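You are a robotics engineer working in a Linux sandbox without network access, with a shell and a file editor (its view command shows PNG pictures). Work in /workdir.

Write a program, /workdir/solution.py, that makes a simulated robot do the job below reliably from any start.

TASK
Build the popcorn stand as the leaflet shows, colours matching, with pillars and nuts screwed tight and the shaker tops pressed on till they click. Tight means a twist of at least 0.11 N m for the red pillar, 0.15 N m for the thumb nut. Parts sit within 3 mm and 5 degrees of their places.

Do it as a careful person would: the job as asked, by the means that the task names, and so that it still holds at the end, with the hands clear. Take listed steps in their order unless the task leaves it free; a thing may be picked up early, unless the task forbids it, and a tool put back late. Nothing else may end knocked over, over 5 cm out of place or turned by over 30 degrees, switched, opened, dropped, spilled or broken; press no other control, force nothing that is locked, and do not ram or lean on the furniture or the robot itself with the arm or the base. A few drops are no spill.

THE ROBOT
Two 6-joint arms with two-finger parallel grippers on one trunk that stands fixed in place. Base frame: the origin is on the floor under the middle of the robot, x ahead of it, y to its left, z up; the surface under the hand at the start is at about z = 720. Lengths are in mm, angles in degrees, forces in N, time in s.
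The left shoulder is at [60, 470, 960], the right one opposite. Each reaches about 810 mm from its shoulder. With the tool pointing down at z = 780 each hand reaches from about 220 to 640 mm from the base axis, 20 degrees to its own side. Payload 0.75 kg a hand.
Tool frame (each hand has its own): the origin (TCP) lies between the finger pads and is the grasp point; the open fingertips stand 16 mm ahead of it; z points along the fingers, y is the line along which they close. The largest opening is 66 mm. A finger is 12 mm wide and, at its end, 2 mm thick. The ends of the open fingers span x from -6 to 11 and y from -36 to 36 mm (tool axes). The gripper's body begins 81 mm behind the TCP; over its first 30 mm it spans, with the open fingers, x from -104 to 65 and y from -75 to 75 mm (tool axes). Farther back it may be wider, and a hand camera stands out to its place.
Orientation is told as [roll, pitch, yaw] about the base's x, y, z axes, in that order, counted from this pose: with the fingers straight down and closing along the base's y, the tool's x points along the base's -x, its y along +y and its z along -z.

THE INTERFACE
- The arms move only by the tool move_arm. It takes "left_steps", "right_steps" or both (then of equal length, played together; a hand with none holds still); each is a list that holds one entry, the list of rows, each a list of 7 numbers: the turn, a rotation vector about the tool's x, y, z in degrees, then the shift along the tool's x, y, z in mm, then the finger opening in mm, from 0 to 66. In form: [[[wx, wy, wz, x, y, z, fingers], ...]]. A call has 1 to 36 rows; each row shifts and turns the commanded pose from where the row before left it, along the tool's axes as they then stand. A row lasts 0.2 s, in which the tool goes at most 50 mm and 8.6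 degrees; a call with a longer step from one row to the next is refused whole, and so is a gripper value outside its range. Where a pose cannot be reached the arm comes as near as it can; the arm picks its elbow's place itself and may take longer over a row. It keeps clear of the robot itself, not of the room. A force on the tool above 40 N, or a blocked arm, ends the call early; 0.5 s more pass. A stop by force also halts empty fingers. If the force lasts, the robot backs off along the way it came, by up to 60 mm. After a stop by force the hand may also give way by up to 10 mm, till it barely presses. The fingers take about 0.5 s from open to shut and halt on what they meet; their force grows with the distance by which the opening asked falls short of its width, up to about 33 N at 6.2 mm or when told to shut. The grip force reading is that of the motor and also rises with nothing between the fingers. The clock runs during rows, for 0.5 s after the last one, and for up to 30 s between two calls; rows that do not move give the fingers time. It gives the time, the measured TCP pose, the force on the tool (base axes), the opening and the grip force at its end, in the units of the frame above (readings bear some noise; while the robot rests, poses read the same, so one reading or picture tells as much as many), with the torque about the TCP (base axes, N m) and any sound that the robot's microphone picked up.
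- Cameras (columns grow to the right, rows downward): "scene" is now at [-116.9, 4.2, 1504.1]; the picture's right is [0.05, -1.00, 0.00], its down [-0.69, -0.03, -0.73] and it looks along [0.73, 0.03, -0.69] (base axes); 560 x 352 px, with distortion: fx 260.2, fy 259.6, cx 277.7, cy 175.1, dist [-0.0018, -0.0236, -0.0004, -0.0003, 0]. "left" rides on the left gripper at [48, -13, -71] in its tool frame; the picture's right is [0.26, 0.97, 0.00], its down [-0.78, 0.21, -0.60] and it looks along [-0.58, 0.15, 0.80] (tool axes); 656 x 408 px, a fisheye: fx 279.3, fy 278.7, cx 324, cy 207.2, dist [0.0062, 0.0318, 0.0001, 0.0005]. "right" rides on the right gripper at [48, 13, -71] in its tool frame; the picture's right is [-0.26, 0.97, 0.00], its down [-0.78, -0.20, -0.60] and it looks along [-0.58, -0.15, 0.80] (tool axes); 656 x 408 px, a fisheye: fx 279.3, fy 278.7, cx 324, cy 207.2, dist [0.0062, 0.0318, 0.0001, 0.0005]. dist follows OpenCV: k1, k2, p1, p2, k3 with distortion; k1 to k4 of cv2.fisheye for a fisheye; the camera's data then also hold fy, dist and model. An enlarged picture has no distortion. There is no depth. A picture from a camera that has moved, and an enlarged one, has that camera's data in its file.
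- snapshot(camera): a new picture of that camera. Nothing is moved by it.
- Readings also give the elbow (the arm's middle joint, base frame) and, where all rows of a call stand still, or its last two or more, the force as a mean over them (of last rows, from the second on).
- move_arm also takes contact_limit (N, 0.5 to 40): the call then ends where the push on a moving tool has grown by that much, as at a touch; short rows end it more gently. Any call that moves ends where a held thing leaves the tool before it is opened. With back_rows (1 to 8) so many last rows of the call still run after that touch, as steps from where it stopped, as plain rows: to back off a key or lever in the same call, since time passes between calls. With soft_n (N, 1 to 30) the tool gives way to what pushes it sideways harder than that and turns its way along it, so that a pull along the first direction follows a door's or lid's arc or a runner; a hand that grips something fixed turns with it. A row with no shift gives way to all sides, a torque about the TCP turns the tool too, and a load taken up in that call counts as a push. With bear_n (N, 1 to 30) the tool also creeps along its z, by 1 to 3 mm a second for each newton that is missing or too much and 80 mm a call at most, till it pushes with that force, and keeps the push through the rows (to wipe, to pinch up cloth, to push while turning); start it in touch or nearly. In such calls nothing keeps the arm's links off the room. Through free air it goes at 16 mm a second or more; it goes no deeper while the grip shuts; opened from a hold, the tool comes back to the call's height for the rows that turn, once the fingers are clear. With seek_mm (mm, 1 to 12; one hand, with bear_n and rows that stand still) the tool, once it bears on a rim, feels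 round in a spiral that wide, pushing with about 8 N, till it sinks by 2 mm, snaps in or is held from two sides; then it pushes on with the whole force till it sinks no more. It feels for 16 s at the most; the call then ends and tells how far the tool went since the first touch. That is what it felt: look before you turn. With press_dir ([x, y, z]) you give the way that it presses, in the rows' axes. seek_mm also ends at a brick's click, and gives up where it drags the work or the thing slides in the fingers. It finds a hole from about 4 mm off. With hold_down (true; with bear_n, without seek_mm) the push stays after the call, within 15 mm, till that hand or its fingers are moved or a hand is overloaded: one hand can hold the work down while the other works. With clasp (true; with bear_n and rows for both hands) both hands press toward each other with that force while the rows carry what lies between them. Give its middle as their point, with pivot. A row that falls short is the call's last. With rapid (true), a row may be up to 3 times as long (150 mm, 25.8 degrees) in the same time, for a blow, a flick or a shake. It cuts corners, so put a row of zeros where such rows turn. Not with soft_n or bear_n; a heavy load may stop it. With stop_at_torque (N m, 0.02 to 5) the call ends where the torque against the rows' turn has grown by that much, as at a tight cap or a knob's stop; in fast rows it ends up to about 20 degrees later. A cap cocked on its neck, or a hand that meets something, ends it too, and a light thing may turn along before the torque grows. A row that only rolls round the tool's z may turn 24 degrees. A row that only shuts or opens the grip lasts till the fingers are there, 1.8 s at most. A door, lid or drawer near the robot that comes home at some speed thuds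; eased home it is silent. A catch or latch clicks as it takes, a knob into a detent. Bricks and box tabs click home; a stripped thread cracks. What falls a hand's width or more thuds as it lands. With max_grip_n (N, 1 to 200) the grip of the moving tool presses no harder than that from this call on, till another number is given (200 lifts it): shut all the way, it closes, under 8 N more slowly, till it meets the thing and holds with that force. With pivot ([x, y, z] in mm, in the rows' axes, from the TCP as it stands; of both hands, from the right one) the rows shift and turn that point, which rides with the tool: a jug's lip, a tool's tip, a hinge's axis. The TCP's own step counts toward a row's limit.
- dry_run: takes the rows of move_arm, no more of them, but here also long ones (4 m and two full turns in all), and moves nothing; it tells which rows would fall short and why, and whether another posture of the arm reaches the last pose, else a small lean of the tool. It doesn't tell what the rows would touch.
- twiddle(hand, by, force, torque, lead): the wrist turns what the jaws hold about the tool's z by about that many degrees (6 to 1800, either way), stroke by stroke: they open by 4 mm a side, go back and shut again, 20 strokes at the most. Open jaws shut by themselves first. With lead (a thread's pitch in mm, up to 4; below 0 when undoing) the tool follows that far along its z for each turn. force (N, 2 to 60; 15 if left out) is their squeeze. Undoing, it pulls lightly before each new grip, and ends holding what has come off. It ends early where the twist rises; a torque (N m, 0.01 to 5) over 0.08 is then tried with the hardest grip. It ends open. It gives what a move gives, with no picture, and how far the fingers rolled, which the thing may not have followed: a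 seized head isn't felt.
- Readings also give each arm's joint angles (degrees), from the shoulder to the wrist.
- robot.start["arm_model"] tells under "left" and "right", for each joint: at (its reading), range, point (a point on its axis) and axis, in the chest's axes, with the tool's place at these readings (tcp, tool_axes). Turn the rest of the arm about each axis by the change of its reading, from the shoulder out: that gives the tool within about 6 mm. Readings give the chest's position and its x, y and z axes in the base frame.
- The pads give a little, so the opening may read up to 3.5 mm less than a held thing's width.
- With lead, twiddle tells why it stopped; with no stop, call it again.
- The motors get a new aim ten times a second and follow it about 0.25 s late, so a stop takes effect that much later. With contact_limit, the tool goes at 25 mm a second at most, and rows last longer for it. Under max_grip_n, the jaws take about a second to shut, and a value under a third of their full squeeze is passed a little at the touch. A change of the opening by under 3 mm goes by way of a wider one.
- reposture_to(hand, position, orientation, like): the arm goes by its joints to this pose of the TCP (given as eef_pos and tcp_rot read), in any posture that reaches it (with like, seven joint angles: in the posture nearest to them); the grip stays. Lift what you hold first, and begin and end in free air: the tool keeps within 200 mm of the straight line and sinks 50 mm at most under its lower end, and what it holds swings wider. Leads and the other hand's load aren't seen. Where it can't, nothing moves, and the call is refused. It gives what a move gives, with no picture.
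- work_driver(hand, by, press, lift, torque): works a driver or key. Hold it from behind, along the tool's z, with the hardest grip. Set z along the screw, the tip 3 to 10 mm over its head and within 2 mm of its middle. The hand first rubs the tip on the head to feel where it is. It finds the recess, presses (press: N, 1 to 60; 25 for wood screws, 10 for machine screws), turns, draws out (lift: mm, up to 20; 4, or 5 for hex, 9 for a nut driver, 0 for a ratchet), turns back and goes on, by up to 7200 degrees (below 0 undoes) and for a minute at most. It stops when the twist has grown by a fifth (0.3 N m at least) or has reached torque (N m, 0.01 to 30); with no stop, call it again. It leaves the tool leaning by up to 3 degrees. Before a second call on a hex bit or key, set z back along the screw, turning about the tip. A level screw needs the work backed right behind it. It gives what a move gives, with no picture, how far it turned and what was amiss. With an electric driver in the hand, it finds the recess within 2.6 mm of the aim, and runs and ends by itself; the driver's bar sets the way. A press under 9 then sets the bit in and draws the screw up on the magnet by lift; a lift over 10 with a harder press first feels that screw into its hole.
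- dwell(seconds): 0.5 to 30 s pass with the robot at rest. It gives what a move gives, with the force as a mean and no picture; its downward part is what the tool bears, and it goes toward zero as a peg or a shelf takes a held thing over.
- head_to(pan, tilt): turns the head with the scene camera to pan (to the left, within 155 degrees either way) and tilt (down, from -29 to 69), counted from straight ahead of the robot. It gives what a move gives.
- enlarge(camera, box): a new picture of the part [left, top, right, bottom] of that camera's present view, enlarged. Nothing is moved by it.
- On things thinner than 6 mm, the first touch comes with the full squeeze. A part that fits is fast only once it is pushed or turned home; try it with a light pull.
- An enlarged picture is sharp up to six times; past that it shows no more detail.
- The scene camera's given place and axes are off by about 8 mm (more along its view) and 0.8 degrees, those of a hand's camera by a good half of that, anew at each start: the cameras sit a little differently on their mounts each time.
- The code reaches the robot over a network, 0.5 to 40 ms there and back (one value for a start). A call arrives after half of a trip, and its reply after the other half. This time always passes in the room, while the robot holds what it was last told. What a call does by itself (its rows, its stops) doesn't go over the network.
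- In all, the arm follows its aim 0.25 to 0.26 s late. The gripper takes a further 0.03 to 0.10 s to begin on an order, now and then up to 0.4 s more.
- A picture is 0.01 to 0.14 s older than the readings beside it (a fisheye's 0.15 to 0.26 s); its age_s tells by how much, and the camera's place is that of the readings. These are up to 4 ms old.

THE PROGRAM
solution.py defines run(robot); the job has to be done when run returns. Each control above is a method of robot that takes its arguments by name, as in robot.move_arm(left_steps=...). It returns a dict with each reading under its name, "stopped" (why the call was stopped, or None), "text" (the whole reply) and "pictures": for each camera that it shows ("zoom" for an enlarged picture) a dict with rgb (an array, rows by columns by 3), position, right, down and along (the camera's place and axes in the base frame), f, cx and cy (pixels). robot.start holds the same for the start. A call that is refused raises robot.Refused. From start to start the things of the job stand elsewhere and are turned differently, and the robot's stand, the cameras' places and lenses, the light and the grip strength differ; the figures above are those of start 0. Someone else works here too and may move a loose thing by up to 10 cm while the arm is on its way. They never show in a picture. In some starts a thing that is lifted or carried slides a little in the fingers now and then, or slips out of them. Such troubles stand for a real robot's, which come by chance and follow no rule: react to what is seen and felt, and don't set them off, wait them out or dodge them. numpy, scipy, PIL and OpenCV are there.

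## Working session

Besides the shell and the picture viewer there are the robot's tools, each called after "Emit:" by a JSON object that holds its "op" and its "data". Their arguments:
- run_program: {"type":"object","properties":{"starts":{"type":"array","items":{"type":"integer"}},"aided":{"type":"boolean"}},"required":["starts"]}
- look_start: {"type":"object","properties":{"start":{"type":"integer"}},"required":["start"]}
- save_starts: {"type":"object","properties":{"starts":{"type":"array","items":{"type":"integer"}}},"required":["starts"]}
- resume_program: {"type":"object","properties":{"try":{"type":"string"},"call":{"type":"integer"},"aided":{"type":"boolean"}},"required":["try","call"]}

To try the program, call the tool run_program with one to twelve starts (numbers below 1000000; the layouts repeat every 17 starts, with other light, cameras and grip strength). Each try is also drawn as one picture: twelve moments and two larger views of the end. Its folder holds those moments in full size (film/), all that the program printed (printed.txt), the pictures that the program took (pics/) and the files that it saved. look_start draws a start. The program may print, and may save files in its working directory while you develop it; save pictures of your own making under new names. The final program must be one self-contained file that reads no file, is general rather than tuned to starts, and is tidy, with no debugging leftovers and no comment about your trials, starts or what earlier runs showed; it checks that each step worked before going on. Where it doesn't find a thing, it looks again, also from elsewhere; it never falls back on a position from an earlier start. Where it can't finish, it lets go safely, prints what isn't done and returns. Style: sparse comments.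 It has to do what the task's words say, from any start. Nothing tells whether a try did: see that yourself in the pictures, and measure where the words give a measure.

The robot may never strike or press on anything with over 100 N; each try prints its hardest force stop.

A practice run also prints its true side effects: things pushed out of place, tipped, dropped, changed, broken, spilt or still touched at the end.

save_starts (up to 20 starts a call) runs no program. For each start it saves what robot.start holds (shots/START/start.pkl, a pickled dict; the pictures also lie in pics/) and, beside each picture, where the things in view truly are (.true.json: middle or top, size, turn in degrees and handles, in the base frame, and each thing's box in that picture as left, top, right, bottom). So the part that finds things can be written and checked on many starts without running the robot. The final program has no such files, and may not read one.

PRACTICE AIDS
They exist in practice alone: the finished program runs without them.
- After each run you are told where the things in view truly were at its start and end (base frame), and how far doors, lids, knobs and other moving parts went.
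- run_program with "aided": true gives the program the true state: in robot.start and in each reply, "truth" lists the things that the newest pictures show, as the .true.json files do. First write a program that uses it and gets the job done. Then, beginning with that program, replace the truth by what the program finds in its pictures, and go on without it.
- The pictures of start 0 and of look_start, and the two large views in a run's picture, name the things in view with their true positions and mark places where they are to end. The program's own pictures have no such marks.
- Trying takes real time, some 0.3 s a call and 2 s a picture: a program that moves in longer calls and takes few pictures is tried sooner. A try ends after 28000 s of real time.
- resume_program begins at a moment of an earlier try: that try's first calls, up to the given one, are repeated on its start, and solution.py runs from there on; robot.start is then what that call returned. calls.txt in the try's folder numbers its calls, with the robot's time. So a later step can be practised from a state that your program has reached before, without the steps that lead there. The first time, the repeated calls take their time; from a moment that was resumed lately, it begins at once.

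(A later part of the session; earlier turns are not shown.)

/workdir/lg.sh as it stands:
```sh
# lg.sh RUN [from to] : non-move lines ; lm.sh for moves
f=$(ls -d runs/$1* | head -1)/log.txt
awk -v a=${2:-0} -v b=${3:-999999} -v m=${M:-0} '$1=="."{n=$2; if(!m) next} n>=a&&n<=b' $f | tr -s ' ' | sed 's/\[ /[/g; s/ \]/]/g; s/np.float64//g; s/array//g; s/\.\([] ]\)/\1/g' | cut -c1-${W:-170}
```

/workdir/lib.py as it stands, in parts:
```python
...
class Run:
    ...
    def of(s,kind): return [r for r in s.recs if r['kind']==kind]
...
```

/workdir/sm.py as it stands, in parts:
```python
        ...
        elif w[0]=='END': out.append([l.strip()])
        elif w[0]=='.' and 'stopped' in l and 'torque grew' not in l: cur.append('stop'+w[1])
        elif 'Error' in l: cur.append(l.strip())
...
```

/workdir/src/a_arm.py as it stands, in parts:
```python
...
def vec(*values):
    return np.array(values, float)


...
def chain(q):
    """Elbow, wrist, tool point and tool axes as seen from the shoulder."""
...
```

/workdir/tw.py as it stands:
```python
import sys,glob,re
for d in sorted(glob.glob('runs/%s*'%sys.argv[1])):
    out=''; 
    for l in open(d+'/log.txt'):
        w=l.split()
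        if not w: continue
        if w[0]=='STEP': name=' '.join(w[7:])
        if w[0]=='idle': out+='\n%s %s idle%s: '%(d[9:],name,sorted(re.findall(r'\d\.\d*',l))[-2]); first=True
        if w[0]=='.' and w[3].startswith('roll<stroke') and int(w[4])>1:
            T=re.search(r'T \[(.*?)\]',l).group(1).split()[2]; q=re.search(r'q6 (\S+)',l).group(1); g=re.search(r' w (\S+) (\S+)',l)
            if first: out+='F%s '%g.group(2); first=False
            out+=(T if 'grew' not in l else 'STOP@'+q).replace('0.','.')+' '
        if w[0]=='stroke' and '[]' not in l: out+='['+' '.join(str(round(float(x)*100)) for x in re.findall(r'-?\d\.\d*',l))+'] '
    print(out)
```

Emit:
{"op": "run_program", "data": {"starts": [51,52,54,55,56,57,7,59,60,62,63,67], "aided": true}}

```text
start 51: the program ran to its end; ended at 1952 s after 1225 calls; force stops 0; side effects: none; picture: runs/036_start51/film.png
truly, at the start (base frame, mm): popcorn stand base middle [538.0, 49.0, 736.0], turned 1.0 degrees; tub rack middle [558.0, 295.0, 749.0], turned -90.0 degrees; popcorn sign middle [658.0, 295.0, 775.0], turned -90.0 degrees; blue striped popcorn tub middle [726.0, -474.0, 744.0], turned -147.0 degrees; salt shaker middle [416.0, -237.0, 762.0], turned -173.0 degrees; yellow striped popcorn tub middle [655.0, -281.0, 772.0], turned 4.0 degrees; cheese shaker middle [477.0, -412.0, 762.0], turned 116.0 degrees; red striped popcorn tub middle [557.0, -227.0, 772.0], turned 54.0 degrees; chilli shaker middle [466.0, -326.0, 762.0], turned 165.0 degrees; red pillar middle [351.0, 369.0, 751.0], turned -157.0 degrees; thumb nut middle [369.0, -39.0, 730.0], turned 14.0 degrees; red pillar middle [383.0, 186.0, 751.0], turned -100.0 degrees; thumb nut middle [393.0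, 311.0, 730.0], turned 114.0 degrees; blue shaker top middle [358.0, -339.0, 728.0], turned -114.0 degrees; yellow shaker top middle [311.0, -141.0, 728.0], turned -127.0 degrees; red shaker top middle [526.0, -303.0, 737.0], turned -15.0 degrees
truly, at the end (base frame, mm): popcorn stand base middle [309.0, -31.0, 736.0], turned -91.0 degrees; tub rack middle [339.0, -31.0, 788.0], turned -91.0 degrees; popcorn sign middle [373.0, -31.0, 820.0], turned -91.0 degrees; blue striped popcorn tub middle [332.0, 34.0, 783.0], turned -1.0 degrees; salt shaker middle [258.0, 37.0, 765.0], turned -85.0 degrees; yellow striped popcorn tub middle [331.0, -32.0, 783.0], turned 16.0 degrees; cheese shaker middle [257.0, -29.0, 765.0], turned -35.0 degrees; red striped popcorn tub middle [330.0, -95.0, 783.0], turned 73.0 degrees; chilli shaker middle [255.0, -95.0, 765.0], turned -146.0 degrees; red pillar middle [334.0, 88.0, 771.0], turned -89.0 degrees; thumb nut middle [329.0, -150.0, 802.0], turned 178.0 degrees; red pillar middle [329.0, -150.0, 771.0], turned 148.0 degrees; thumb nut middle [334.0, 88.0, 802.0], turned 166.0 degrees; blue shaker top middle [258.0, 37.0, 796.0], turned -65.0 degrees; yellow shaker top middle [257.0, -29.0, 796.0], turned -119.0 degrees; red shaker top middle [255.0, -95.0, 796.0], turned 44.0 degrees
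t 1951.5 []

start 52: the program ran to its end; ended at 697 s after 352 calls; force stops 0; side effects: none; picture: runs/036_start52/film.png
truly, at the start (base frame, mm): popcorn stand base middle [439.0, -8.0, 736.0], turned -145.0 degrees; tub rack middle [558.0, 295.0, 749.0], turned -90.0 degrees; popcorn sign middle [658.0, 295.0, 775.0], turned -90.0 degrees; blue striped popcorn tub middle [673.0, -264.0, 772.0], turned 14.0 degrees; salt shaker middle [796.0, -381.0, 753.0], turned -94.0 degrees; yellow striped popcorn tub middle [592.0, -271.0, 772.0], turned 1.0 degrees; cheese shaker middle [500.0, -421.0, 762.0], turned -88.0 degrees; red striped popcorn tub middle [462.0, -323.0, 772.0], turned 178.0 degrees; chilli shaker middle [504.0, -195.0, 762.0], turned -59.0 degrees; red pillar middle [360.0, 204.0, 732.0], turned 104.0 degrees; thumb nut middle [461.0, 394.0, 739.0], turned 133.0 degrees; red pillar middle [357.0, 408.0, 751.0], turned -155.0 degrees; thumb nut middle [424.0, 455.0, 730.0], turned 57.0 degrees; blue shaker top middle [630.0, -475.0, 728.0], turned 58.0 degrees; yellow shaker top middle [330.0, -317.0, 728.0], turned 119.0 degrees; red shaker top middle [398.0, -227.0, 734.0], turned -81.0 degrees
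truly, at the end (base frame, mm): popcorn stand base middle [439.0, -8.0, 736.0], turned -145.0 degrees; tub rack middle [558.0, 295.0, 749.0], turned -90.0 degrees; popcorn sign middle [658.0, 295.0, 775.0], turned -90.0 degrees; blue striped popcorn tub middle [673.0, -264.0, 772.0], turned 14.0 degrees; salt shaker middle [796.0, -381.0, 753.0], turned -94.0 degrees; yellow striped popcorn tub middle [592.0, -271.0, 772.0], turned 1.0 degrees; cheese shaker middle [500.0, -421.0, 762.0], turned -88.0 degrees; red striped popcorn tub middle [462.0, -323.0, 772.0], turned 178.0 degrees; chilli shaker middle [504.0, -195.0, 762.0], turned -59.0 degrees; red pillar middle [360.0, 204.0, 732.0], turned 104.0 degrees; thumb nut middle [461.0, 394.0, 739.0], turned 133.0 degrees; red pillar middle [357.0, 408.0, 751.0], turned -155.0 degrees; thumb nut middle [424.0, 455.0, 730.0], turned 57.0 degrees; yellow shaker top middle [330.0, -317.0, 728.0], turned 119.0 degrees; red shaker top middle [398.0, -227.0, 734.0], turned -81.0 degrees; green parts board middle [550.0, -305.0, 724.0], turned -90.0 degrees
t 697.4 ['58 stopped in row 22 (right hand): the arm was blocked (upper arm on something outside); the commanded pose is now the measured one', '115 stopped in row 22 (right hand): the arm was blocked (upper arm on something outside); the commanded pose is now the measured one', '175 stopped in row 22 (right hand): the arm was blocked (upper arm on something outside); the commanded pose is now the measured one', '237 stopped in row 22 (right hand): the arm was blocked (upper arm on something outside); the commanded pose is now the measured one', '291 stopped in row 22 (right hand): the arm was blocked (upper arm on something outside); the commanded pose is now the measured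 one', '352 stopped in row 22 (right hand): the arm was blocked (upper arm on something outside); the commanded pose is now the measured one']

start 54: the program ran to its end; ended at 1061 s after 645 calls; force stops 0; side effects: ps nut1 is still touched; picture: runs/036_start54/film.png
truly, at the start (base frame, mm): popcorn stand base middle [509.0, -6.0, 736.0], turned -97.0 degrees; tub rack middle [558.0, 295.0, 749.0], turned -90.0 degrees; popcorn sign middle [658.0, 295.0, 775.0], turned -90.0 degrees; blue striped popcorn tub middle [463.0, -295.0, 772.0], turned -126.0 degrees; salt shaker middle [770.0, -264.0, 753.0], turned -21.0 degrees; yellow striped popcorn tub middle [597.0, -220.0, 772.0], turned 23.0 degrees; cheese shaker middle [613.0, -344.0, 762.0], turned 126.0 degrees; red striped popcorn tub middle [731.0, -504.0, 763.0], turned -149.0 degrees; chilli shaker middle [649.0, -84.0, 753.0], turned 102.0 degrees; red pillar middle [517.0, 463.0, 733.0], turned 178.0 degrees; thumb nut middle [368.0, 416.0, 730.0], turned -97.0 degrees; red pillar middle [371.0, 166.0, 751.0], turned 53.0 degrees; blue shaker top middle [420.0, -211.0, 737.0], turned -177.0 degrees; yellow shaker top middle [332.0, -95.0, 728.0], turned -14.0 degrees; red shaker top middle [420.0, -433.0, 734.0], turned -44.0 degrees; grey parts board middle [550.0, 295.0, 733.0], turned -90.0 degrees
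truly, at the end (base frame, mm): popcorn stand base middle [330.0, -20.0, 736.0], turned -94.0 degrees; tub rack middle [359.0, -22.0, 788.0], turned -94.0 degrees; popcorn sign middle [463.0, 508.0, 722.0], turned -30.0 degrees; blue striped popcorn tub middle [463.0, -295.0, 772.0], turned -126.0 degrees; salt shaker middle [770.0, -264.0, 753.0], turned -21.0 degrees; yellow striped popcorn tub middle [597.0, -220.0, 772.0], turned 23.0 degrees; cheese shaker middle [613.0, -344.0, 762.0], turned 126.0 degrees; red striped popcorn tub middle [731.0, -504.0, 763.0], turned -149.0 degrees; chilli shaker middle [649.0, -84.0, 753.0], turned 102.0 degrees; red pillar middle [359.0, 97.0, 771.0], turned -47.0 degrees; thumb nut middle [359.0, 97.0, 802.0], turned -27.0 degrees; red pillar middle [344.0, -140.0, 771.0], turned 99.0 degrees; thumb nut middle [704.0, 331.0, 1023.0], turned 132.0 degrees; blue shaker top middle [517.0, -390.0, 737.0], turned 173.0 degrees; yellow shaker top middle [335.0, -283.0, 728.0], turned -34.0 degrees; red shaker top middle [420.0, -433.0, 734.0], turned -44.0 degrees
t 1061.2 ['640 there is no place to put the right nut', '641 there is no place to put the right nut', '642 there is no place to put the right nut', '643 there is no place to put the right nut', '644 there is no place to put the right nut', '645 there is no place to put the right nut']

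start 55: the program ran to its end; ended at 2284 s after 1480 calls; force stops 0; side effects: none; picture: runs/036_start55/film.png
truly, at the start (base frame, mm): popcorn stand base middle [530.0, -5.0, 736.0], turned -90.0 degrees; tub rack middle [558.0, 295.0, 749.0], turned -90.0 degrees; popcorn sign middle [658.0, 295.0, 775.0], turned -90.0 degrees; blue striped popcorn tub middle [598.0, -489.0, 744.0], turned 5.0 degrees; salt shaker middle [651.0, -59.0, 753.0], turned 98.0 degrees; yellow striped popcorn tub middle [654.0, -537.0, 763.0], turned 109.0 degrees; cheese shaker middle [375.0, -392.0, 753.0], turned 54.0 degrees; red striped popcorn tub middle [360.0, -480.0, 763.0], turned -18.0 degrees; chilli shaker middle [363.0, -221.0, 753.0], turned -107.0 degrees; red pillar middle [382.0, 330.0, 751.0], turned 141.0 degrees; red pillar middle [726.0, 245.0, 751.0], turned -146.0 degrees; thumb nut middle [415.0, -41.0, 730.0], turned -147.0 degrees; blue shaker top middle [306.0, 28.0, 728.0], turned 61.0 degrees; yellow shaker top middle [654.0, -355.0, 737.0], turned 49.0 degrees; red shaker top middle [495.0, -265.0, 737.0], turned -41.0 degrees; green parts board middle [550.0, -305.0, 724.0], turned -90.0 degrees
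truly, at the end (base frame, mm): popcorn stand base middle [312.0, -32.0, 736.0], turned -91.0 degrees; tub rack middle [341.0, -33.0, 788.0], turned -91.0 degrees; popcorn sign middle [375.0, -33.0, 820.0], turned -91.0 degrees; blue striped popcorn tub middle [335.0, 34.0, 783.0], turned -2.0 degrees; salt shaker middle [260.0, 36.0, 765.0], turned -145.0 degrees; yellow striped popcorn tub middle [334.0, -32.0, 783.0], turned 176.0 degrees; cheese shaker middle [259.0, -31.0, 765.0], turned -98.0 degrees; red striped popcorn tub middle [333.0, -99.0, 783.0], turned 29.0 degrees; chilli shaker middle [258.0, -96.0, 765.0], turned -68.0 degrees; red pillar middle [336.0, 87.0, 771.0], turned -150.0 degrees; thumb nut middle [331.0, -151.0, 802.0], turned 163.0 degrees; red pillar middle [331.0, -151.0, 771.0], turned -68.0 degrees; thumb nut middle [336.0, 87.0, 802.0], turned -97.0 degrees; blue shaker top middle [260.0, 36.0, 796.0], turned 70.0 degrees; yellow shaker top middle [259.0, -31.0, 796.0], turned 77.0 degrees; red shaker top middle [258.0, -96.0, 796.0], turned -3.0 degrees
t 2284.5 []

start 56: the program ran to its end; ended at 960 s after 588 calls; force stops 0; side effects: none; picture: runs/036_start56/film.png
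truly, at the start (base frame, mm): popcorn stand base middle [331.0, -117.0, 736.0], turned -4.0 degrees; tub rack middle [558.0, 195.0, 749.0], turned -90.0 degrees; popcorn sign middle [658.0, 195.0, 775.0], turned -90.0 degrees; blue striped popcorn tub middle [757.0, -377.0, 763.0], turned -59.0 degrees; salt shaker middle [538.0, -602.0, 739.0], turned 6.0 degrees; yellow striped popcorn tub middle [521.0, -462.0, 772.0], turned -170.0 degrees; cheese shaker middle [736.0, -461.0, 753.0], turned -102.0 degrees; red striped popcorn tub middle [614.0, -138.0, 763.0], turned 31.0 degrees; chilli shaker middle [435.0, -299.0, 762.0], turned -20.0 degrees; red pillar middle [390.0, 124.0, 751.0], turned 155.0 degrees; thumb nut middle [608.0, 33.0, 730.0], turned 5.0 degrees; red pillar middle [436.0, 30.0, 751.0], turned 176.0 degrees; thumb nut middle [363.0, 273.0, 730.0], turned -119.0 degrees; blue shaker top middle [420.0, -569.0, 728.0], turned 36.0 degrees; yellow shaker top middle [731.0, -530.0, 728.0], turned 122.0 degrees; red shaker top middle [294.0, -439.0, 728.0], turned 137.0 degrees
truly, at the end (base frame, mm): popcorn stand base middle [316.0, -28.0, 736.0], turned -92.0 degrees; tub rack middle [346.0, -30.0, 788.0], turned -92.0 degrees; popcorn sign middle [659.0, 197.0, 775.0], turned -90.0 degrees; blue striped popcorn tub middle [757.0, -377.0, 763.0], turned -59.0 degrees; salt shaker middle [538.0, -602.0, 739.0], turned 6.0 degrees; yellow striped popcorn tub middle [521.0, -462.0, 772.0], turned -171.0 degrees; cheese shaker middle [736.0, -461.0, 753.0], turned -102.0 degrees; red striped popcorn tub middle [614.0, -138.0, 763.0], turned 31.0 degrees; chilli shaker middle [435.0, -299.0, 762.0], turned -20.0 degrees; red pillar middle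 [343.0, 90.0, 771.0], turned 92.0 degrees; thumb nut middle [608.0, 33.0, 730.0], turned 5.0 degrees; red pillar middle [334.0, -148.0, 771.0], turned -25.0 degrees; thumb nut middle [343.0, 90.0, 802.0], turned -51.0 degrees; blue shaker top middle [420.0, -569.0, 728.0], turned 36.0 degrees; yellow shaker top middle [731.0, -530.0, 728.0], turned 122.0 degrees; red shaker top middle [294.0, -439.0, 728.0], turned 137.0 degrees
t 960.2 ['524 the right nut cannot be reached', '538 the right nut cannot be reached', '552 the right nut cannot be reached', '567 the right nut cannot be reached', '577 the right nut cannot be reached', '588 the right nut cannot be reached']

start 57: the program ran to its end; ended at 1022 s after 542 calls; force stops 0; side effects: ps nut1 is still touched; picture: runs/036_start57/film.png
truly, at the start (base frame, mm): popcorn stand base middle [450.0, 17.0, 736.0], turned 180.0 degrees; tub rack middle [558.0, 295.0, 749.0], turned -90.0 degrees; popcorn sign middle [658.0, 295.0, 775.0], turned -90.0 degrees; blue striped popcorn tub middle [639.0, -195.0, 772.0], turned -93.0 degrees; salt shaker middle [366.0, -127.0, 753.0], turned -133.0 degrees; yellow striped popcorn tub middle [299.0, -349.0, 763.0], turned 86.0 degrees; cheese shaker middle [646.0, -355.0, 762.0], turned 138.0 degrees; red striped popcorn tub middle [480.0, -420.0, 772.0], turned 82.0 degrees; chilli shaker middle [786.0, -308.0, 753.0], turned -41.0 degrees; red pillar middle [478.0, 176.0, 760.0], turned 173.0 degrees; thumb nut middle [417.0, 460.0, 730.0], turned 39.0 degrees; red pillar middle [640.0, 133.0, 751.0], turned -56.0 degrees; blue shaker top middle [651.0, -500.0, 728.0], turned 71.0 degrees; yellow shaker top middle [650.0, -77.0,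 728.0], turned -167.0 degrees; red shaker top middle [344.0, -244.0, 728.0], turned -142.0 degrees; grey parts board middle [550.0, 295.0, 733.0], turned -90.0 degrees
truly, at the end (base frame, mm): popcorn stand base middle [307.0, -26.0, 736.0], turned -90.0 degrees; tub rack middle [337.0, -27.0, 788.0], turned -90.0 degrees; popcorn sign middle [455.0, 521.0, 722.0], turned -30.0 degrees; blue striped popcorn tub middle [639.0, -195.0, 772.0], turned -93.0 degrees; salt shaker middle [268.0, -191.0, 753.0], turned -135.0 degrees; yellow striped popcorn tub middle [299.0, -349.0, 763.0], turned 86.0 degrees; cheese shaker middle [646.0, -355.0, 762.0], turned 138.0 degrees; red striped popcorn tub middle [480.0, -420.0, 772.0], turned 82.0 degrees; chilli shaker middle [786.0, -308.0, 753.0], turned -41.0 degrees; red pillar middle [330.0, 92.0, 771.0], turned -128.0 degrees; thumb nut middle [330.0, 92.0, 802.0], turned 98.0 degrees; red pillar middle [329.0, -146.0, 771.0], turned 53.0 degrees; thumb nut middle [702.0, 344.0, 967.0], turned 137.0 degrees; blue shaker top middle [651.0, -500.0, 728.0], turned 71.0 degrees; yellow shaker top middle [650.0, -77.0, 728.0], turned -167.0 degrees; red shaker top middle [344.0, -244.0, 728.0], turned -142.0 degrees
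t 1022.4 ['83 the blue shaker is no longer where it was', '538 there is no place to put the right nut', '539 there is no place to put the right nut', '540 there is no place to put the right nut', '541 there is no place to put the right nut', '542 there is no place to put the right nut']

start 7: the program ran to its end; ended at 1715 s after 1034 calls; force stops 0; side effects: none; picture: runs/036_start7/film.png
truly, at the start (base frame, mm): popcorn stand base middle [537.0, 1.0, 736.0], turned -81.0 degrees; tub rack middle [558.0, 295.0, 749.0], turned -90.0 degrees; popcorn sign middle [658.0, 295.0, 775.0], turned -90.0 degrees; blue striped popcorn tub middle [786.0, -392.0, 763.0], turned 174.0 degrees; salt shaker middle [564.0, -495.0, 739.0], turned -178.0 degrees; yellow striped popcorn tub middle [611.0, -344.0, 772.0], turned -150.0 degrees; cheese shaker middle [420.0, -526.0, 753.0], turned -94.0 degrees; red striped popcorn tub middle [448.0, -248.0, 772.0], turned -129.0 degrees; chilli shaker middle [581.0, -187.0, 762.0], turned -128.0 degrees; red pillar middle [439.0, 468.0, 751.0], turned -133.0 degrees; thumb nut middle [376.0, 90.0, 730.0], turned 2.0 degrees; red pillar middle [478.0, 350.0, 760.0], turned -96.0 degrees; thumb nut middle [391.0, 402.0, 730.0], turned -136.0 degrees; blue shaker top middle [347.0, -428.0, 728.0], turned -11.0 degrees; yellow shaker top middle [349.0, -214.0, 728.0], turned 94.0 degrees; red shaker top middle [323.0, -362.0, 728.0], turned 173.0 degrees
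truly, at the end (base frame, mm): popcorn stand base middle [325.0, -33.0, 736.0], turned -90.0 degrees; tub rack middle [355.0, -33.0, 788.0], turned -90.0 degrees; popcorn sign middle [658.0, 295.0, 775.0], turned -90.0 degrees; blue striped popcorn tub middle [786.0, -392.0, 763.0], turned 174.0 degrees; salt shaker middle [564.0, -495.0, 739.0], turned -178.0 degrees; yellow striped popcorn tub middle [479.0, -483.0, 763.0], turned 144.0 degrees; cheese shaker middle [420.0, -526.0, 753.0], turned -94.0 degrees; red striped popcorn tub middle [284.0, -273.0, 763.0], turned -116.0 degrees; chilli shaker middle [374.0, -289.0, 753.0], turned -88.0 degrees; red pillar middle [348.0, 86.0, 771.0], turned -87.0 degrees; thumb nut middle [347.0, -152.0, 802.0], turned -36.0 degrees; red pillar middle [347.0, -152.0, 771.0], turned -9.0 degrees; thumb nut middle [348.0, 86.0, 802.0], turned -65.0 degrees; blue shaker top middle [347.0, -428.0, 728.0], turned -11.0 degrees; yellow shaker top middle [450.0, -362.0, 737.0], turned 64.0 degrees; red shaker top middle [323.0, -362.0, 728.0], turned 173.0 degrees
t 1715.0 ['578 the stand is no longer where it was', '613 the stand is no longer where it was', '670 the stand is no longer where it was', '829 the right nut is not home and fast', '987 the blue tub cannot be reached', '1034 the fingers did not shut on the right nut']

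start 59: the program ran to its end; ended at 2038 s after 1314 calls; force stops 0; side effects: none; picture: runs/036_start59/film.png
truly, at the start (base frame, mm): popcorn stand base middle [538.0, 1.0, 736.0], turned -90.0 degrees; tub rack middle [589.0, 304.0, 749.0], turned -92.0 degrees; popcorn sign middle [690.0, 301.0, 775.0], turned -92.0 degrees; blue striped popcorn tub middle [332.0, -351.0, 763.0], turned -106.0 degrees; salt shaker middle [671.0, -478.0, 753.0], turned -131.0 degrees; yellow striped popcorn tub middle [595.0, -339.0, 772.0], turned 16.0 degrees; cheese shaker middle [483.0, -231.0, 762.0], turned 42.0 degrees; red striped popcorn tub middle [446.0, -419.0, 772.0], turned -105.0 degrees; chilli shaker middle [327.0, 39.0, 753.0], turned 22.0 degrees; red pillar middle [456.0, 421.0, 760.0], turned -119.0 degrees; thumb nut middle [376.0, 249.0, 730.0], turned 2.0 degrees; red pillar middle [363.0, 379.0, 751.0], turned -36.0 degrees; thumb nut middle [371.0, -59.0, 730.0], turned -167.0 degrees; yellow shaker top middle [598.0, -203.0, 737.0], turned 37.0 degrees; red shaker top middle [297.0, -98.0, 728.0], turned -35.0 degrees; grey parts board middle [581.0, 305.0, 733.0], turned -92.0 degrees
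truly, at the end (base frame, mm): popcorn stand base middle [309.0, -18.0, 736.0], turned -94.0 degrees; tub rack middle [339.0, -21.0, 788.0], turned -95.0 degrees; popcorn sign middle [372.0, -23.0, 820.0], turned -94.0 degrees; blue striped popcorn tub middle [335.0, 45.0, 783.0], turned -176.0 degrees; salt shaker middle [261.0, 53.0, 765.0], turned -106.0 degrees; yellow striped popcorn tub middle [332.0, -19.0, 783.0], turned 54.0 degrees; cheese shaker middle [257.0, -13.0, 765.0], turned -133.0 degrees; red striped popcorn tub middle [325.0, -84.0, 783.0], turned -56.0 degrees; chilli shaker middle [251.0, -79.0, 765.0], turned 48.0 degrees; red pillar middle [340.0, 99.0, 771.0], turned -63.0 degrees; thumb nut middle [340.0, 99.0, 802.0], turned 69.0 degrees; red pillar middle [322.0, -138.0, 771.0], turned -108.0 degrees; thumb nut middle [322.0, -138.0, 802.0], turned -5.0 degrees; blue shaker top middle [261.0, 53.0, 796.0], turned -4.0 degrees; yellow shaker top middle [257.0, -13.0, 796.0], turned 143.0 degrees; red shaker top middle [251.0, -79.0, 796.0], turned -79.0 degrees
t 2038.1 []

start 60: the program ran to its end; ended at 2174 s after 1350 calls; force stops 1, the hardest at 40 N; side effects: none; picture: runs/036_start60/film.png
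truly, at the start (base frame, mm): popcorn stand base middle [443.0, 8.0, 736.0], turned -175.0 degrees; tub rack middle [558.0, 295.0, 749.0], turned -90.0 degrees; popcorn sign middle [658.0, 295.0, 775.0], turned -90.0 degrees; blue striped popcorn tub middle [496.0, -393.0, 772.0], turned -20.0 degrees; salt shaker middle [557.0, -500.0, 753.0], turned 16.0 degrees; yellow striped popcorn tub middle [624.0, -186.0, 772.0], turned 30.0 degrees; cheese shaker middle [365.0, -141.0, 753.0], turned 165.0 degrees; red striped popcorn tub middle [781.0, -267.0, 763.0], turned 177.0 degrees; chilli shaker middle [632.0, 44.0, 753.0], turned 61.0 degrees; red pillar middle [365.0, 265.0, 732.0], turned -93.0 degrees; thumb nut middle [377.0, 170.0, 730.0], turned -95.0 degrees; red pillar middle [430.0, 422.0, 760.0], turned 58.0 degrees; thumb nut middle [450.0, 237.0, 739.0], turned -27.0 degrees; blue shaker top middle [453.0, -147.0, 728.0], turned -169.0 degrees; yellow shaker top middle [471.0, -207.0, 737.0], turned 93.0 degrees; red shaker top middle [403.0, -300.0, 735.0], turned 116.0 degrees
truly, at the end (base frame, mm): popcorn stand base middle [317.0, -22.0, 736.0], turned -93.0 degrees; tub rack middle [347.0, -24.0, 788.0], turned -93.0 degrees; popcorn sign middle [381.0, -26.0, 820.0], turned -93.0 degrees; blue striped popcorn tub middle [344.0, 43.0, 783.0], turned 24.0 degrees; salt shaker middle [267.0, 47.0, 765.0], turned -179.0 degrees; yellow striped popcorn tub middle [339.0, -24.0, 783.0], turned 57.0 degrees; cheese shaker middle [265.0, -19.0, 765.0], turned -17.0 degrees; red striped popcorn tub middle [337.0, -89.0, 783.0], turned 88.0 degrees; chilli shaker middle [261.0, -85.0, 765.0], turned 16.0 degrees; red pillar middle [333.0,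 -142.0, 771.0], turned 163.0 degrees; thumb nut middle [333.0, -142.0, 802.0], turned 30.0 degrees; thumb nut middle [345.0, 95.0, 802.0], turned 31.0 degrees; blue shaker top middle [267.0, 47.0, 796.0], turned -142.0 degrees; yellow shaker top middle [265.0, -19.0, 796.0], turned 120.0 degrees; red shaker top middle [261.0, -85.0, 796.0], turned 113.0 degrees
t 2173.8 ['849 the yellow tub is no longer where it was', '1031 the yellow shaker is no longer where it was', '1101 the fingers did not shut on the red shaker', '1131 the fingers did not shut on the red shaker']

start 62: the program ran to its end; ended at 1841 s after 1042 calls; force stops 1, the hardest at 40 N; side effects: none; picture: runs/036_start62/film.png
truly, at the start (base frame, mm): popcorn stand base middle [537.0, -15.0, 736.0], turned -93.0 degrees; tub rack middle [558.0, 295.0, 749.0], turned -90.0 degrees; popcorn sign middle [658.0, 295.0, 775.0], turned -90.0 degrees; blue striped popcorn tub middle [421.0, -282.0, 772.0], turned -117.0 degrees; salt shaker middle [519.0, -202.0, 762.0], turned -48.0 degrees; yellow striped popcorn tub middle [792.0, -298.0, 763.0], turned -34.0 degrees; cheese shaker middle [369.0, -365.0, 753.0], turned 103.0 degrees; red striped popcorn tub middle [599.0, -359.0, 772.0], turned -42.0 degrees; chilli shaker middle [371.0, 31.0, 753.0], turned 158.0 degrees; red pillar middle [366.0, 367.0, 732.0], turned -89.0 degrees; thumb nut middle [359.0, 221.0, 730.0], turned 14.0 degrees; red pillar middle [366.0, 424.0, 751.0], turned -80.0 degrees; thumb nut middle [474.0, 416.0, 739.0], turned -104.0 degrees; blue shaker top middle [350.0, -166.0, 728.0], turned -140.0 degrees; yellow shaker top middle [605.0, -506.0, 728.0], turned 4.0 degrees; red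 shaker top middle [486.0, -526.0, 728.0], turned 50.0 degrees
truly, at the end (base frame, mm): popcorn stand base middle [315.0, -18.0, 736.0], turned -91.0 degrees; tub rack middle [345.0, -19.0, 788.0], turned -91.0 degrees; popcorn sign middle [658.0, 294.0, 775.0], turned -90.0 degrees; blue striped popcorn tub middle [421.0, -282.0, 772.0], turned -117.0 degrees; salt shaker middle [519.0, -202.0, 762.0], turned -48.0 degrees; yellow striped popcorn tub middle [792.0, -298.0, 763.0], turned -34.0 degrees; cheese shaker middle [369.0, -365.0, 753.0], turned 103.0 degrees; red striped popcorn tub middle [599.0, -359.0, 772.0], turned -42.0 degrees; chilli shaker middle [487.0, -379.0, 762.0], turned 103.0 degrees; red pillar middle [335.0, -137.0, 771.0], turned -112.0 degrees; thumb nut middle [359.0, 221.0, 730.0], turned 14.0 degrees; red pillar middle [340.0, 100.0, 771.0], turned -21.0 degrees; thumb nut middle [340.0, 100.0, 802.0], turned -52.0 degrees; blue shaker top middle [212.0, -83.0, 728.0], turned -139.0 degrees; yellow shaker top middle [605.0, -506.0, 728.0], turned 4.0 degrees; red shaker top middle [486.0, -526.0, 728.0], turned 50.0 degrees
t 1840.8 ['86 the blue top is no longer where it was', '678 the right nut is nowhere to be seen', '772 the right nut is nowhere to be seen', '864 the right nut is nowhere to be seen', '954 the right nut is nowhere to be seen', '1042 the right nut is nowhere to be seen']

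start 63: the program ran to its end; ended at 2168 s after 1317 calls; force stops 0; side effects: none; picture: runs/036_start63/film.png
truly, at the start (base frame, mm): popcorn stand base middle [445.0, -16.0, 736.0], turned 94.0 degrees; tub rack middle [558.0, 295.0, 749.0], turned -90.0 degrees; popcorn sign middle [658.0, 295.0, 775.0], turned -90.0 degrees; blue striped popcorn tub middle [777.0, -424.0, 763.0], turned -16.0 degrees; salt shaker middle [310.0, -255.0, 753.0], turned -116.0 degrees; yellow striped popcorn tub middle [582.0, -223.0, 772.0], turned -117.0 degrees; cheese shaker middle [605.0, -351.0, 762.0], turned 120.0 degrees; red striped popcorn tub middle [741.0, -245.0, 745.0], turned -73.0 degrees; chilli shaker middle [480.0, -235.0, 762.0], turned 17.0 degrees; red pillar middle [479.0, 480.0, 751.0], turned -58.0 degrees; thumb nut middle [364.0, 230.0, 730.0], turned 168.0 degrees; red pillar middle [398.0, 464.0, 751.0], turned -27.0 degrees; thumb nut middle [457.0, 280.0, 739.0], turned 32.0 degrees; blue shaker top middle [396.0, -195.0, 733.0], turned 75.0 degrees; yellow shaker top middle [626.0, -110.0, 728.0], turned -12.0 degrees; red shaker top middle [297.0, -353.0, 728.0], turned -35.0 degrees
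truly, at the end (base frame, mm): popcorn stand base middle [313.0, -19.0, 736.0], turned -89.0 degrees; tub rack middle [342.0, -20.0, 788.0], turned -89.0 degrees; popcorn sign middle [376.0, -19.0, 820.0], turned -89.0 degrees; blue striped popcorn tub middle [333.0, 48.0, 783.0], turned 15.0 degrees; salt shaker middle [260.0, 47.0, 765.0], turned -156.0 degrees; yellow striped popcorn tub middle [335.0, -18.0, 783.0], turned -84.0 degrees; cheese shaker middle [260.0, -19.0, 765.0], turned 10.0 degrees; red striped popcorn tub middle [335.0, -85.0, 783.0], turned 158.0 degrees; chilli shaker middle [261.0, -86.0, 765.0], turned 58.0 degrees; red pillar middle [334.0, 100.0, 771.0], turned 1.0 degrees; thumb nut middle [337.0, -138.0, 802.0], turned 78.0 degrees; red pillar middle [336.0, -138.0, 771.0], turned -97.0 degrees; thumb nut middle [334.0, 100.0, 802.0], turned 103.0 degrees; blue shaker top middle [260.0, 47.0, 796.0], turned 74.0 degrees; yellow shaker top middle [260.0, -19.0, 796.0], turned 80.0 degrees; red shaker top middle [261.0, -86.0, 796.0], turned 7.0 degrees
t 2167.8 ['91 a place is out of reach', '774 the blue tub is no longer where it was']

start 67: the simulator could not run this start; take another
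```

```bash
cd /workdir; python sm.py 036_start5[1459]; python sm.py 036_start6[03]
```

```text
== runs/036_start51
get_bearings 0@0 | place_base 76@126 shift(yellow top) shift(right nut) drag stop144 drag | left pillar 178@330 peck3 stop230 stop240 stop250 stop259 stop267 T0.34/2 | right pillar 281@497 shift(right pillar) stop340 stop351 stop360 stop370 stop379 T0.33/6 | rack 398@689 | left nut 449@755 stop486 stop495 stop507 stop516 stop524 stop535 stop549 stop560 T0.26/5 | right nut 582@977 stop618 stop626 stop634 stop645 stop654 stop662 stop670 stop683 T0.3/3 | sign 698@1182 | blue tub 754@1257 shift(blue tub) shift(blue tub) | yellow tub 863@1440 | red tub 910@1505 | blue shaker 952@1561 | yellow shaker 994@1618 | red shaker 1038@1683 | blue top 1077@1741 | yellow top 1122@1801 | red top 1170@1864 | review 1213@1920 doubtful set() | END 1225 1951.5 3439
== runs/036_start54
get_bearings 0@0 ?81:red top 0.66 e15 ?81:right nut 0.16 e543 | place_base 81@124 shift(yellow top) shift(blue top) drag | left pillar 157@253 shift(left pillar) stop219 stop227 stop235 stop243 stop252 T0.3/2 | right pillar 269@447 shift(right pillar) stop327 stop338 stop352 stop362 stop373 T0.36/6 | rack 391@658 | left nut 439@720 peck2 stop488 stop498 stop506 stop518 stop526 stop534 stop545 stop554 T0.37/3 | right nut 573@934 ?586:right nut 0.31 e182 shift(right nut)! shift(sign) shift(right nut) **640 there is no place to put the right nut **641 there is no place to put the right nut **642 there is no place to put the right nut **643 there is no place to put the right nut **644 there is no place to put the right nut **645 there is no place to put the right nut | END 645 1061.2 2361
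== runs/036_start55
get_bearings 0@0 ?76:right nut 0.22 e545 | place_base 76@124 shift(blue top) shift(red shaker) shift(left nut) drag drag | left pillar 206@356 peck2 stop257 stop266 stop274 stop285 stop298 T0.28/2 | right pillar 314@524 shift(right pillar)! shift(sign) shift(right pillar) stop406 stop417 stop425 stop434 stop443 T0.35/4 | rack 458@776 peck8 | left nut 587@924 stop621 stop631 stop642 stop654 stop664 stop674 stop687 stop698 T0.39/4 | right nut 718@1127 shift(right nut) stop788 stop796 stop803 stop815 stop823 stop830 stop838 T0.33/6 Tok | sign 875@1396 peck3 | blue tub 957@1500 shift(blue tub) shift(blue tub) | yellow tub 1055@1677 | red tub 1106@1752 | blue shaker 1160@1824 shift(blue shaker) | yellow shaker 1231@1928 | red shaker 1274@1989 | blue top 1309@2039 | yellow top 1355@2100 shift(yellow top) | red top 1430@2204 | review 1470@2256 doubtful set() | END 1480 2284.5 3980
== runs/036_start59
get_bearings 0@0 ?83:blue top 0.21 e5 | place_base 83@126 shift(red top) shift(red shaker) shift(right nut) drag drag | left pillar 216@357 stop252 stop263 stop273 stop281 stop290 T0.26/2 | right pillar 309@511 shift(right pillar) stop371 stop380 stop389 stop402 stop412 T0.3/3 | rack 432@722 | left nut 480@786 stop514 stop522 stop534 stop544 stop552 stop562 stop576 stop586 T0.36/6 Tok | right nut 619@1006 stop660 stop671 stop681 stop692 stop700 stop711 stop721 stop730 T0.29/2 | sign 747@1217 | blue tub 805@1297 | yellow tub 852@1365 | red tub 901@1431 | blue shaker 946@1494 shift(blue shaker) | yellow shaker 1017@1605 | red shaker 1058@1666 | blue top 1094@1719 shift(blue top) | yellow top 1182@1841 shift(yellow top) seat 0.79 (1 1 0) a4.1 | red top 1261@1947 | review 1301@2002 doubtful {'yellow shaker'} | yellow shaker 1310@2027 | END 1314 2038.1 3658
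== runs/036_start60
get_bearings 0@0 | place_base 77@124 shift(yellow shaker) shift(right nut) shift(blue top) drag drag | left pillar 206@376 stop242 stop254 stop263 stop272 stop282 T0.33/4 | right pillar 304@535 ?309:right pillar 0.49 e4 shift(right pillar) stop321 stop364 stop376 stop384 stop392 stop401 T0.32/4 | rack 420@737 | left nut 463@794 stop493 stop502 stop512 stop519 stop527 stop535 stop543 stop556 T0.37/2 | right nut 571@983 stop610 stop620 stop630 stop640 stop650 stop663 stop672 stop683 T0.2/6 Tok | sign 714@1217 seat 0.97 (5 0 0) a6.5 | blue tub 786@1316 seat 0.78 (-0 1 0) a3.4 | yellow tub 838@1388 **849 the yellow tub is no longer where it was | yellow tub 849@1406 | red tub 908@1483 shift(red tub) | blue shaker 982@1602 | yellow shaker 1025@1663 **1031 the yellow shaker is no longer where it was | yellow shaker 1031@1674 | red shaker 1083@1757 shift(red shaker) **1101 the fingers did not shut on the red shaker | red shaker 1104@1800 shift(red shaker) **1131 the fingers did not shut on the red shaker | red shaker 1134@1855 shift(red shaker) | blue top 1207@1973 | yellow top 1254@2035 seat 0.89 (0 0 1) a3.2 | red top 1295@2091 | review 1343@2153 doubtful set() | END 1350 2173.8 3805
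== runs/036_start63
get_bearings 0@0 ?80:yellow top 0.45 e10 | place_base 80@174 shift(blue top) **91 a place is out of reach | place_base 94@229 shift(blue top) drag | left pillar 147@332 stop179 stop186 stop196 stop206 stop214 T0.25/6 | right pillar 237@484 shift(right pillar) stop293 stop302 stop311 stop320 stop331 T0.28/4 | rack 351@686 | left nut 402@753 peck2 stop445 stop453 stop461 stop469 stop476 stop489 stop497 stop509 T0.31/4 | right nut 530@964 shift(right nut) stop588 stop598 stop605 stop615 stop622 stop635 stop642 stop651 T0.24/6 Tok | sign 679@1217 ?685:sign 0.99 e19 | blue tub 736@1294 shift(blue tub) **774 the blue tub is no longer where it was | blue tub 774@1359 shift(blue tub) | yellow tub 860@1489 | red tub 910@1554 shift(red tub) shift(red tub) | blue shaker 1018@1730 | yellow shaker 1058@1784 | red shaker 1099@1846 | blue top 1140@1901 | yellow top 1185@1963 shift(yellow top) | red top 1258@2069 | review 1301@2126 doubtful {'yellow shaker'} | yellow shaker 1310@2150 seat 0.78 (0 2 4) a1.7 | END 1317 2167.8 3583
```

```bash
cd /workdir; M=1 W=330 bash lg.sh 036_start51 228 232; M=1 W=250 bash lg.sh 035_start13 300 304; grep -c "roll<stroke" runs/036_start51/log.txt
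```

```text
  228 l lower<insert 1 t 395.7 p [340.5 82.4 783.8] z [-0.3 -0.1] q6 -133 F [1 0.5 5.2] T [0.21 0.24 0.01] w 23.6 28.6 
  229 l lower<insert 1 t 396.7 p [339.4 82.9 778.8] z [-0.6 0.2] q6 -133 F [-4.7 5.9 4.5] T [0.04 0.02 0.06] w 23.6 28.4 
  230 l roll<stopped_at 20 t 401.6 p [340.5 82.8 777.9] z [-0.4 0.2] q6 135 F [-3.4 6.3 2.5] T [-0.1 -0.18 0.05] w 23.6 29.1 
  231 l ease<screw 1 t 402.7 p [340.7 83 778.1] z [-0.3 0.2] q6 135 F [-1.7 0.8 -3.1] T [0.02 0.21 0.04] w 23.6 29.0 
  232 l fingers<screw 2 t 404.2 p [341.3 83.1 778.3] z [-0.2 0.3] q6 135 F [-0.6 -0.1 -1.8] T [0.08 0.13 0.06] w 35.5 0.0 
  300 l look<screw 1 t 434.1 p [337 82.7 779.4] z [-0 -0.4] q6 -134 F [2.7 -3.4 -1.3] T [0.11 0.12 0] w 35.6 0.1 
  301 l look<screw 1 t 434.8 p [337 82.7 779.4] z [-0 -0.4] q6 -134 F [2.8 -3.9 -0.8] T [0.13 0.1 0.01] w 35.6 0.0 
 fit 302 screw left pillar 0.89 d [-0.7 1.9 -0] r [0.1 0 0] ERR [-2.7 0.7 -1.7] tilt 0
  303 l settle<screw 1 t 435.7 p [335.4 85 777.5] z [-0.3 -0] q6 -135 F [4.6 -4.8 -2.3] T [-0.16 -0.05 0.03] w 35.6 0.2 
  304 l settle<screw 1 t 436.4 p [335.7 86 778] z [-0.2 0.3] q6 -135 F [-0.8 0.9 -4.8] T [-0.22 -0.1 0.03] w 35.6 0.0 
16
```

```bash
cd /workdir; export OMP_NUM_THREADS=1 OPENBLAS_NUM_THREADS=1; sed -i "s/and 'stopped' in l and/and 'stopped ' in l.replace('stopped_at','') and/" sm.py; sed -i "s/startswith('roll<stroke')/startswith('roll<st')/; s/if w\[0\]=='idle': out+=.*/if w[0]=='STEP' and name[-3:] in('lar','nut'): out+='\\\\n%s %s: '%(d[9:],name); first=True/" tw.py; python - <<'E'
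from lib import *
R=Run('036_start52')
for r in R.of('move'):
    if 44<r['n']<60 and r['who'][0]!='look':
        e,w,p,_=chain(r['raw']); s=vec(60,-470,960); print(r['n'],r['who'],r['raw'].round(),(e+s).round(),(w+s).round(),(p+s).round())
# range of elbow over all runs
for d in sorted(glob.glob('runs/036*')):
    R=Run(d[5:]); o=d[9:]
    for side,sg in (('left',1),('right',-1)):
        q=np.array([r['raw'] for r in R.of('move') if r['side']==side]); e=chain(q)[0]+vec(60,470*sg,960)
        o+='  %s q1 %.0f..%.0f q2 %.0f.. elbow x>%.0f |y|<%.0f'%(side[0],q[:,0].min(),q[:,0].max(),q[:,1].min(),e[:,0].min(),abs(e[:,1]).max())
    print(o)
E
grep "found" runs/036_start52/log.txt | head -5
```

```text
45 ['travel', 'go'] [-18.  -2. 110. -39.  50. 163.] [ 105. -484. 1262.] [ 378. -571. 1171.] [ 431. -690. 1020.]
48 ['travel', 'park'] [-12. -32. 115.  -0.  96. -12.] [ -44. -448. 1247.] [ 248. -509. 1282.] [ 249. -510. 1082.]
49 ['travel', 'go'] [  15.    1.  109.   42.   52. -163.] [ 121. -453. 1259.] [ 393. -380. 1157.] [ 439. -258. 1005.]
52 ['travel', 'go'] [ 79.  57.  33. -46.  96. -87.] [ 114. -191. 1074.] [ 170.  103. 1075.] [306.  55. 937.]
55 ['travel', 'go'] [  4.  58.  35.  41. 110. -69.] [ 346. -449. 1066.] [ 645. -428. 1049.] [ 560. -311.  911.]
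58 ['travel', 'go'] [ 48. -29. 146. -46.  16. -56.] [  -1. -538. 1252.] [ 176. -341. 1112.] [ 307. -253.  990.]
start51  l q1 -80..-2 q2 -33.. elbow x>-49 |y|<492  r q1 -2..82 q2 -33.. elbow x>-50 |y|<491
start52  l q1 -84..-9 q2 -32.. elbow x>-44 |y|<498  r q1 4..79 q2 -32.. elbow x>-45 |y|<539
start54  l q1 -83..22 q2 -32.. elbow x>-44 |y|<572  r q1 6..86 q2 -32.. elbow x>-48 |y|<502
start55  l q1 -84..20 q2 -32.. elbow x>-46 |y|<562  r q1 -4..84 q2 -32.. elbow x>-45 |y|<494
start56  l q1 -81..6 q2 -32.. elbow x>-47 |y|<494  r q1 -12..80 q2 -51.. elbow x>-137 |y|<520
start57  l q1 -83..21 q2 -32.. elbow x>-45 |y|<568  r q1 11..83 q2 -32.. elbow x>-45 |y|<492
start59  l q1 -80..3 q2 -33.. elbow x>-50 |y|<492  r q1 -5..81 q2 -33.. elbow x>-49 |y|<492
start60  l q1 -82..1 q2 -32.. elbow x>-46 |y|<506  r q1 -4..82 q2 -32.. elbow x>-45 |y|<493
start62  l q1 -79..2 q2 -32.. elbow x>-45 |y|<495  r q1 -4..81 q2 -43.. elbow x>-100 |y|<496
start63  l q1 -82..10 q2 -32.. elbow x>-44 |y|<504  r q1 -3..83 q2 -32.. elbow x>-46 |y|<492
start67  l q1 -82..-7 q2 -32.. elbow x>-44 |y|<493  r q1 5..78 q2 -31.. elbow x>-43 |y|<492
start7  l q1 -82..8 q2 -31.. elbow x>-44 |y|<493  r q1 -5..79 q2 -32.. elbow x>-45 |y|<496
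   found base [428.59  -6.19 721.36] -144.45627695975946 0.9362926700834292
   found rack [536. 299. 743.] -88.9 0.94
   found sign [644. 300. 726.] -89.5 0.76
   found right board [ 542. -300.  725.] -89.2 0.73
   found leaflet [682.   1. 723.] -88.7 0.85
```

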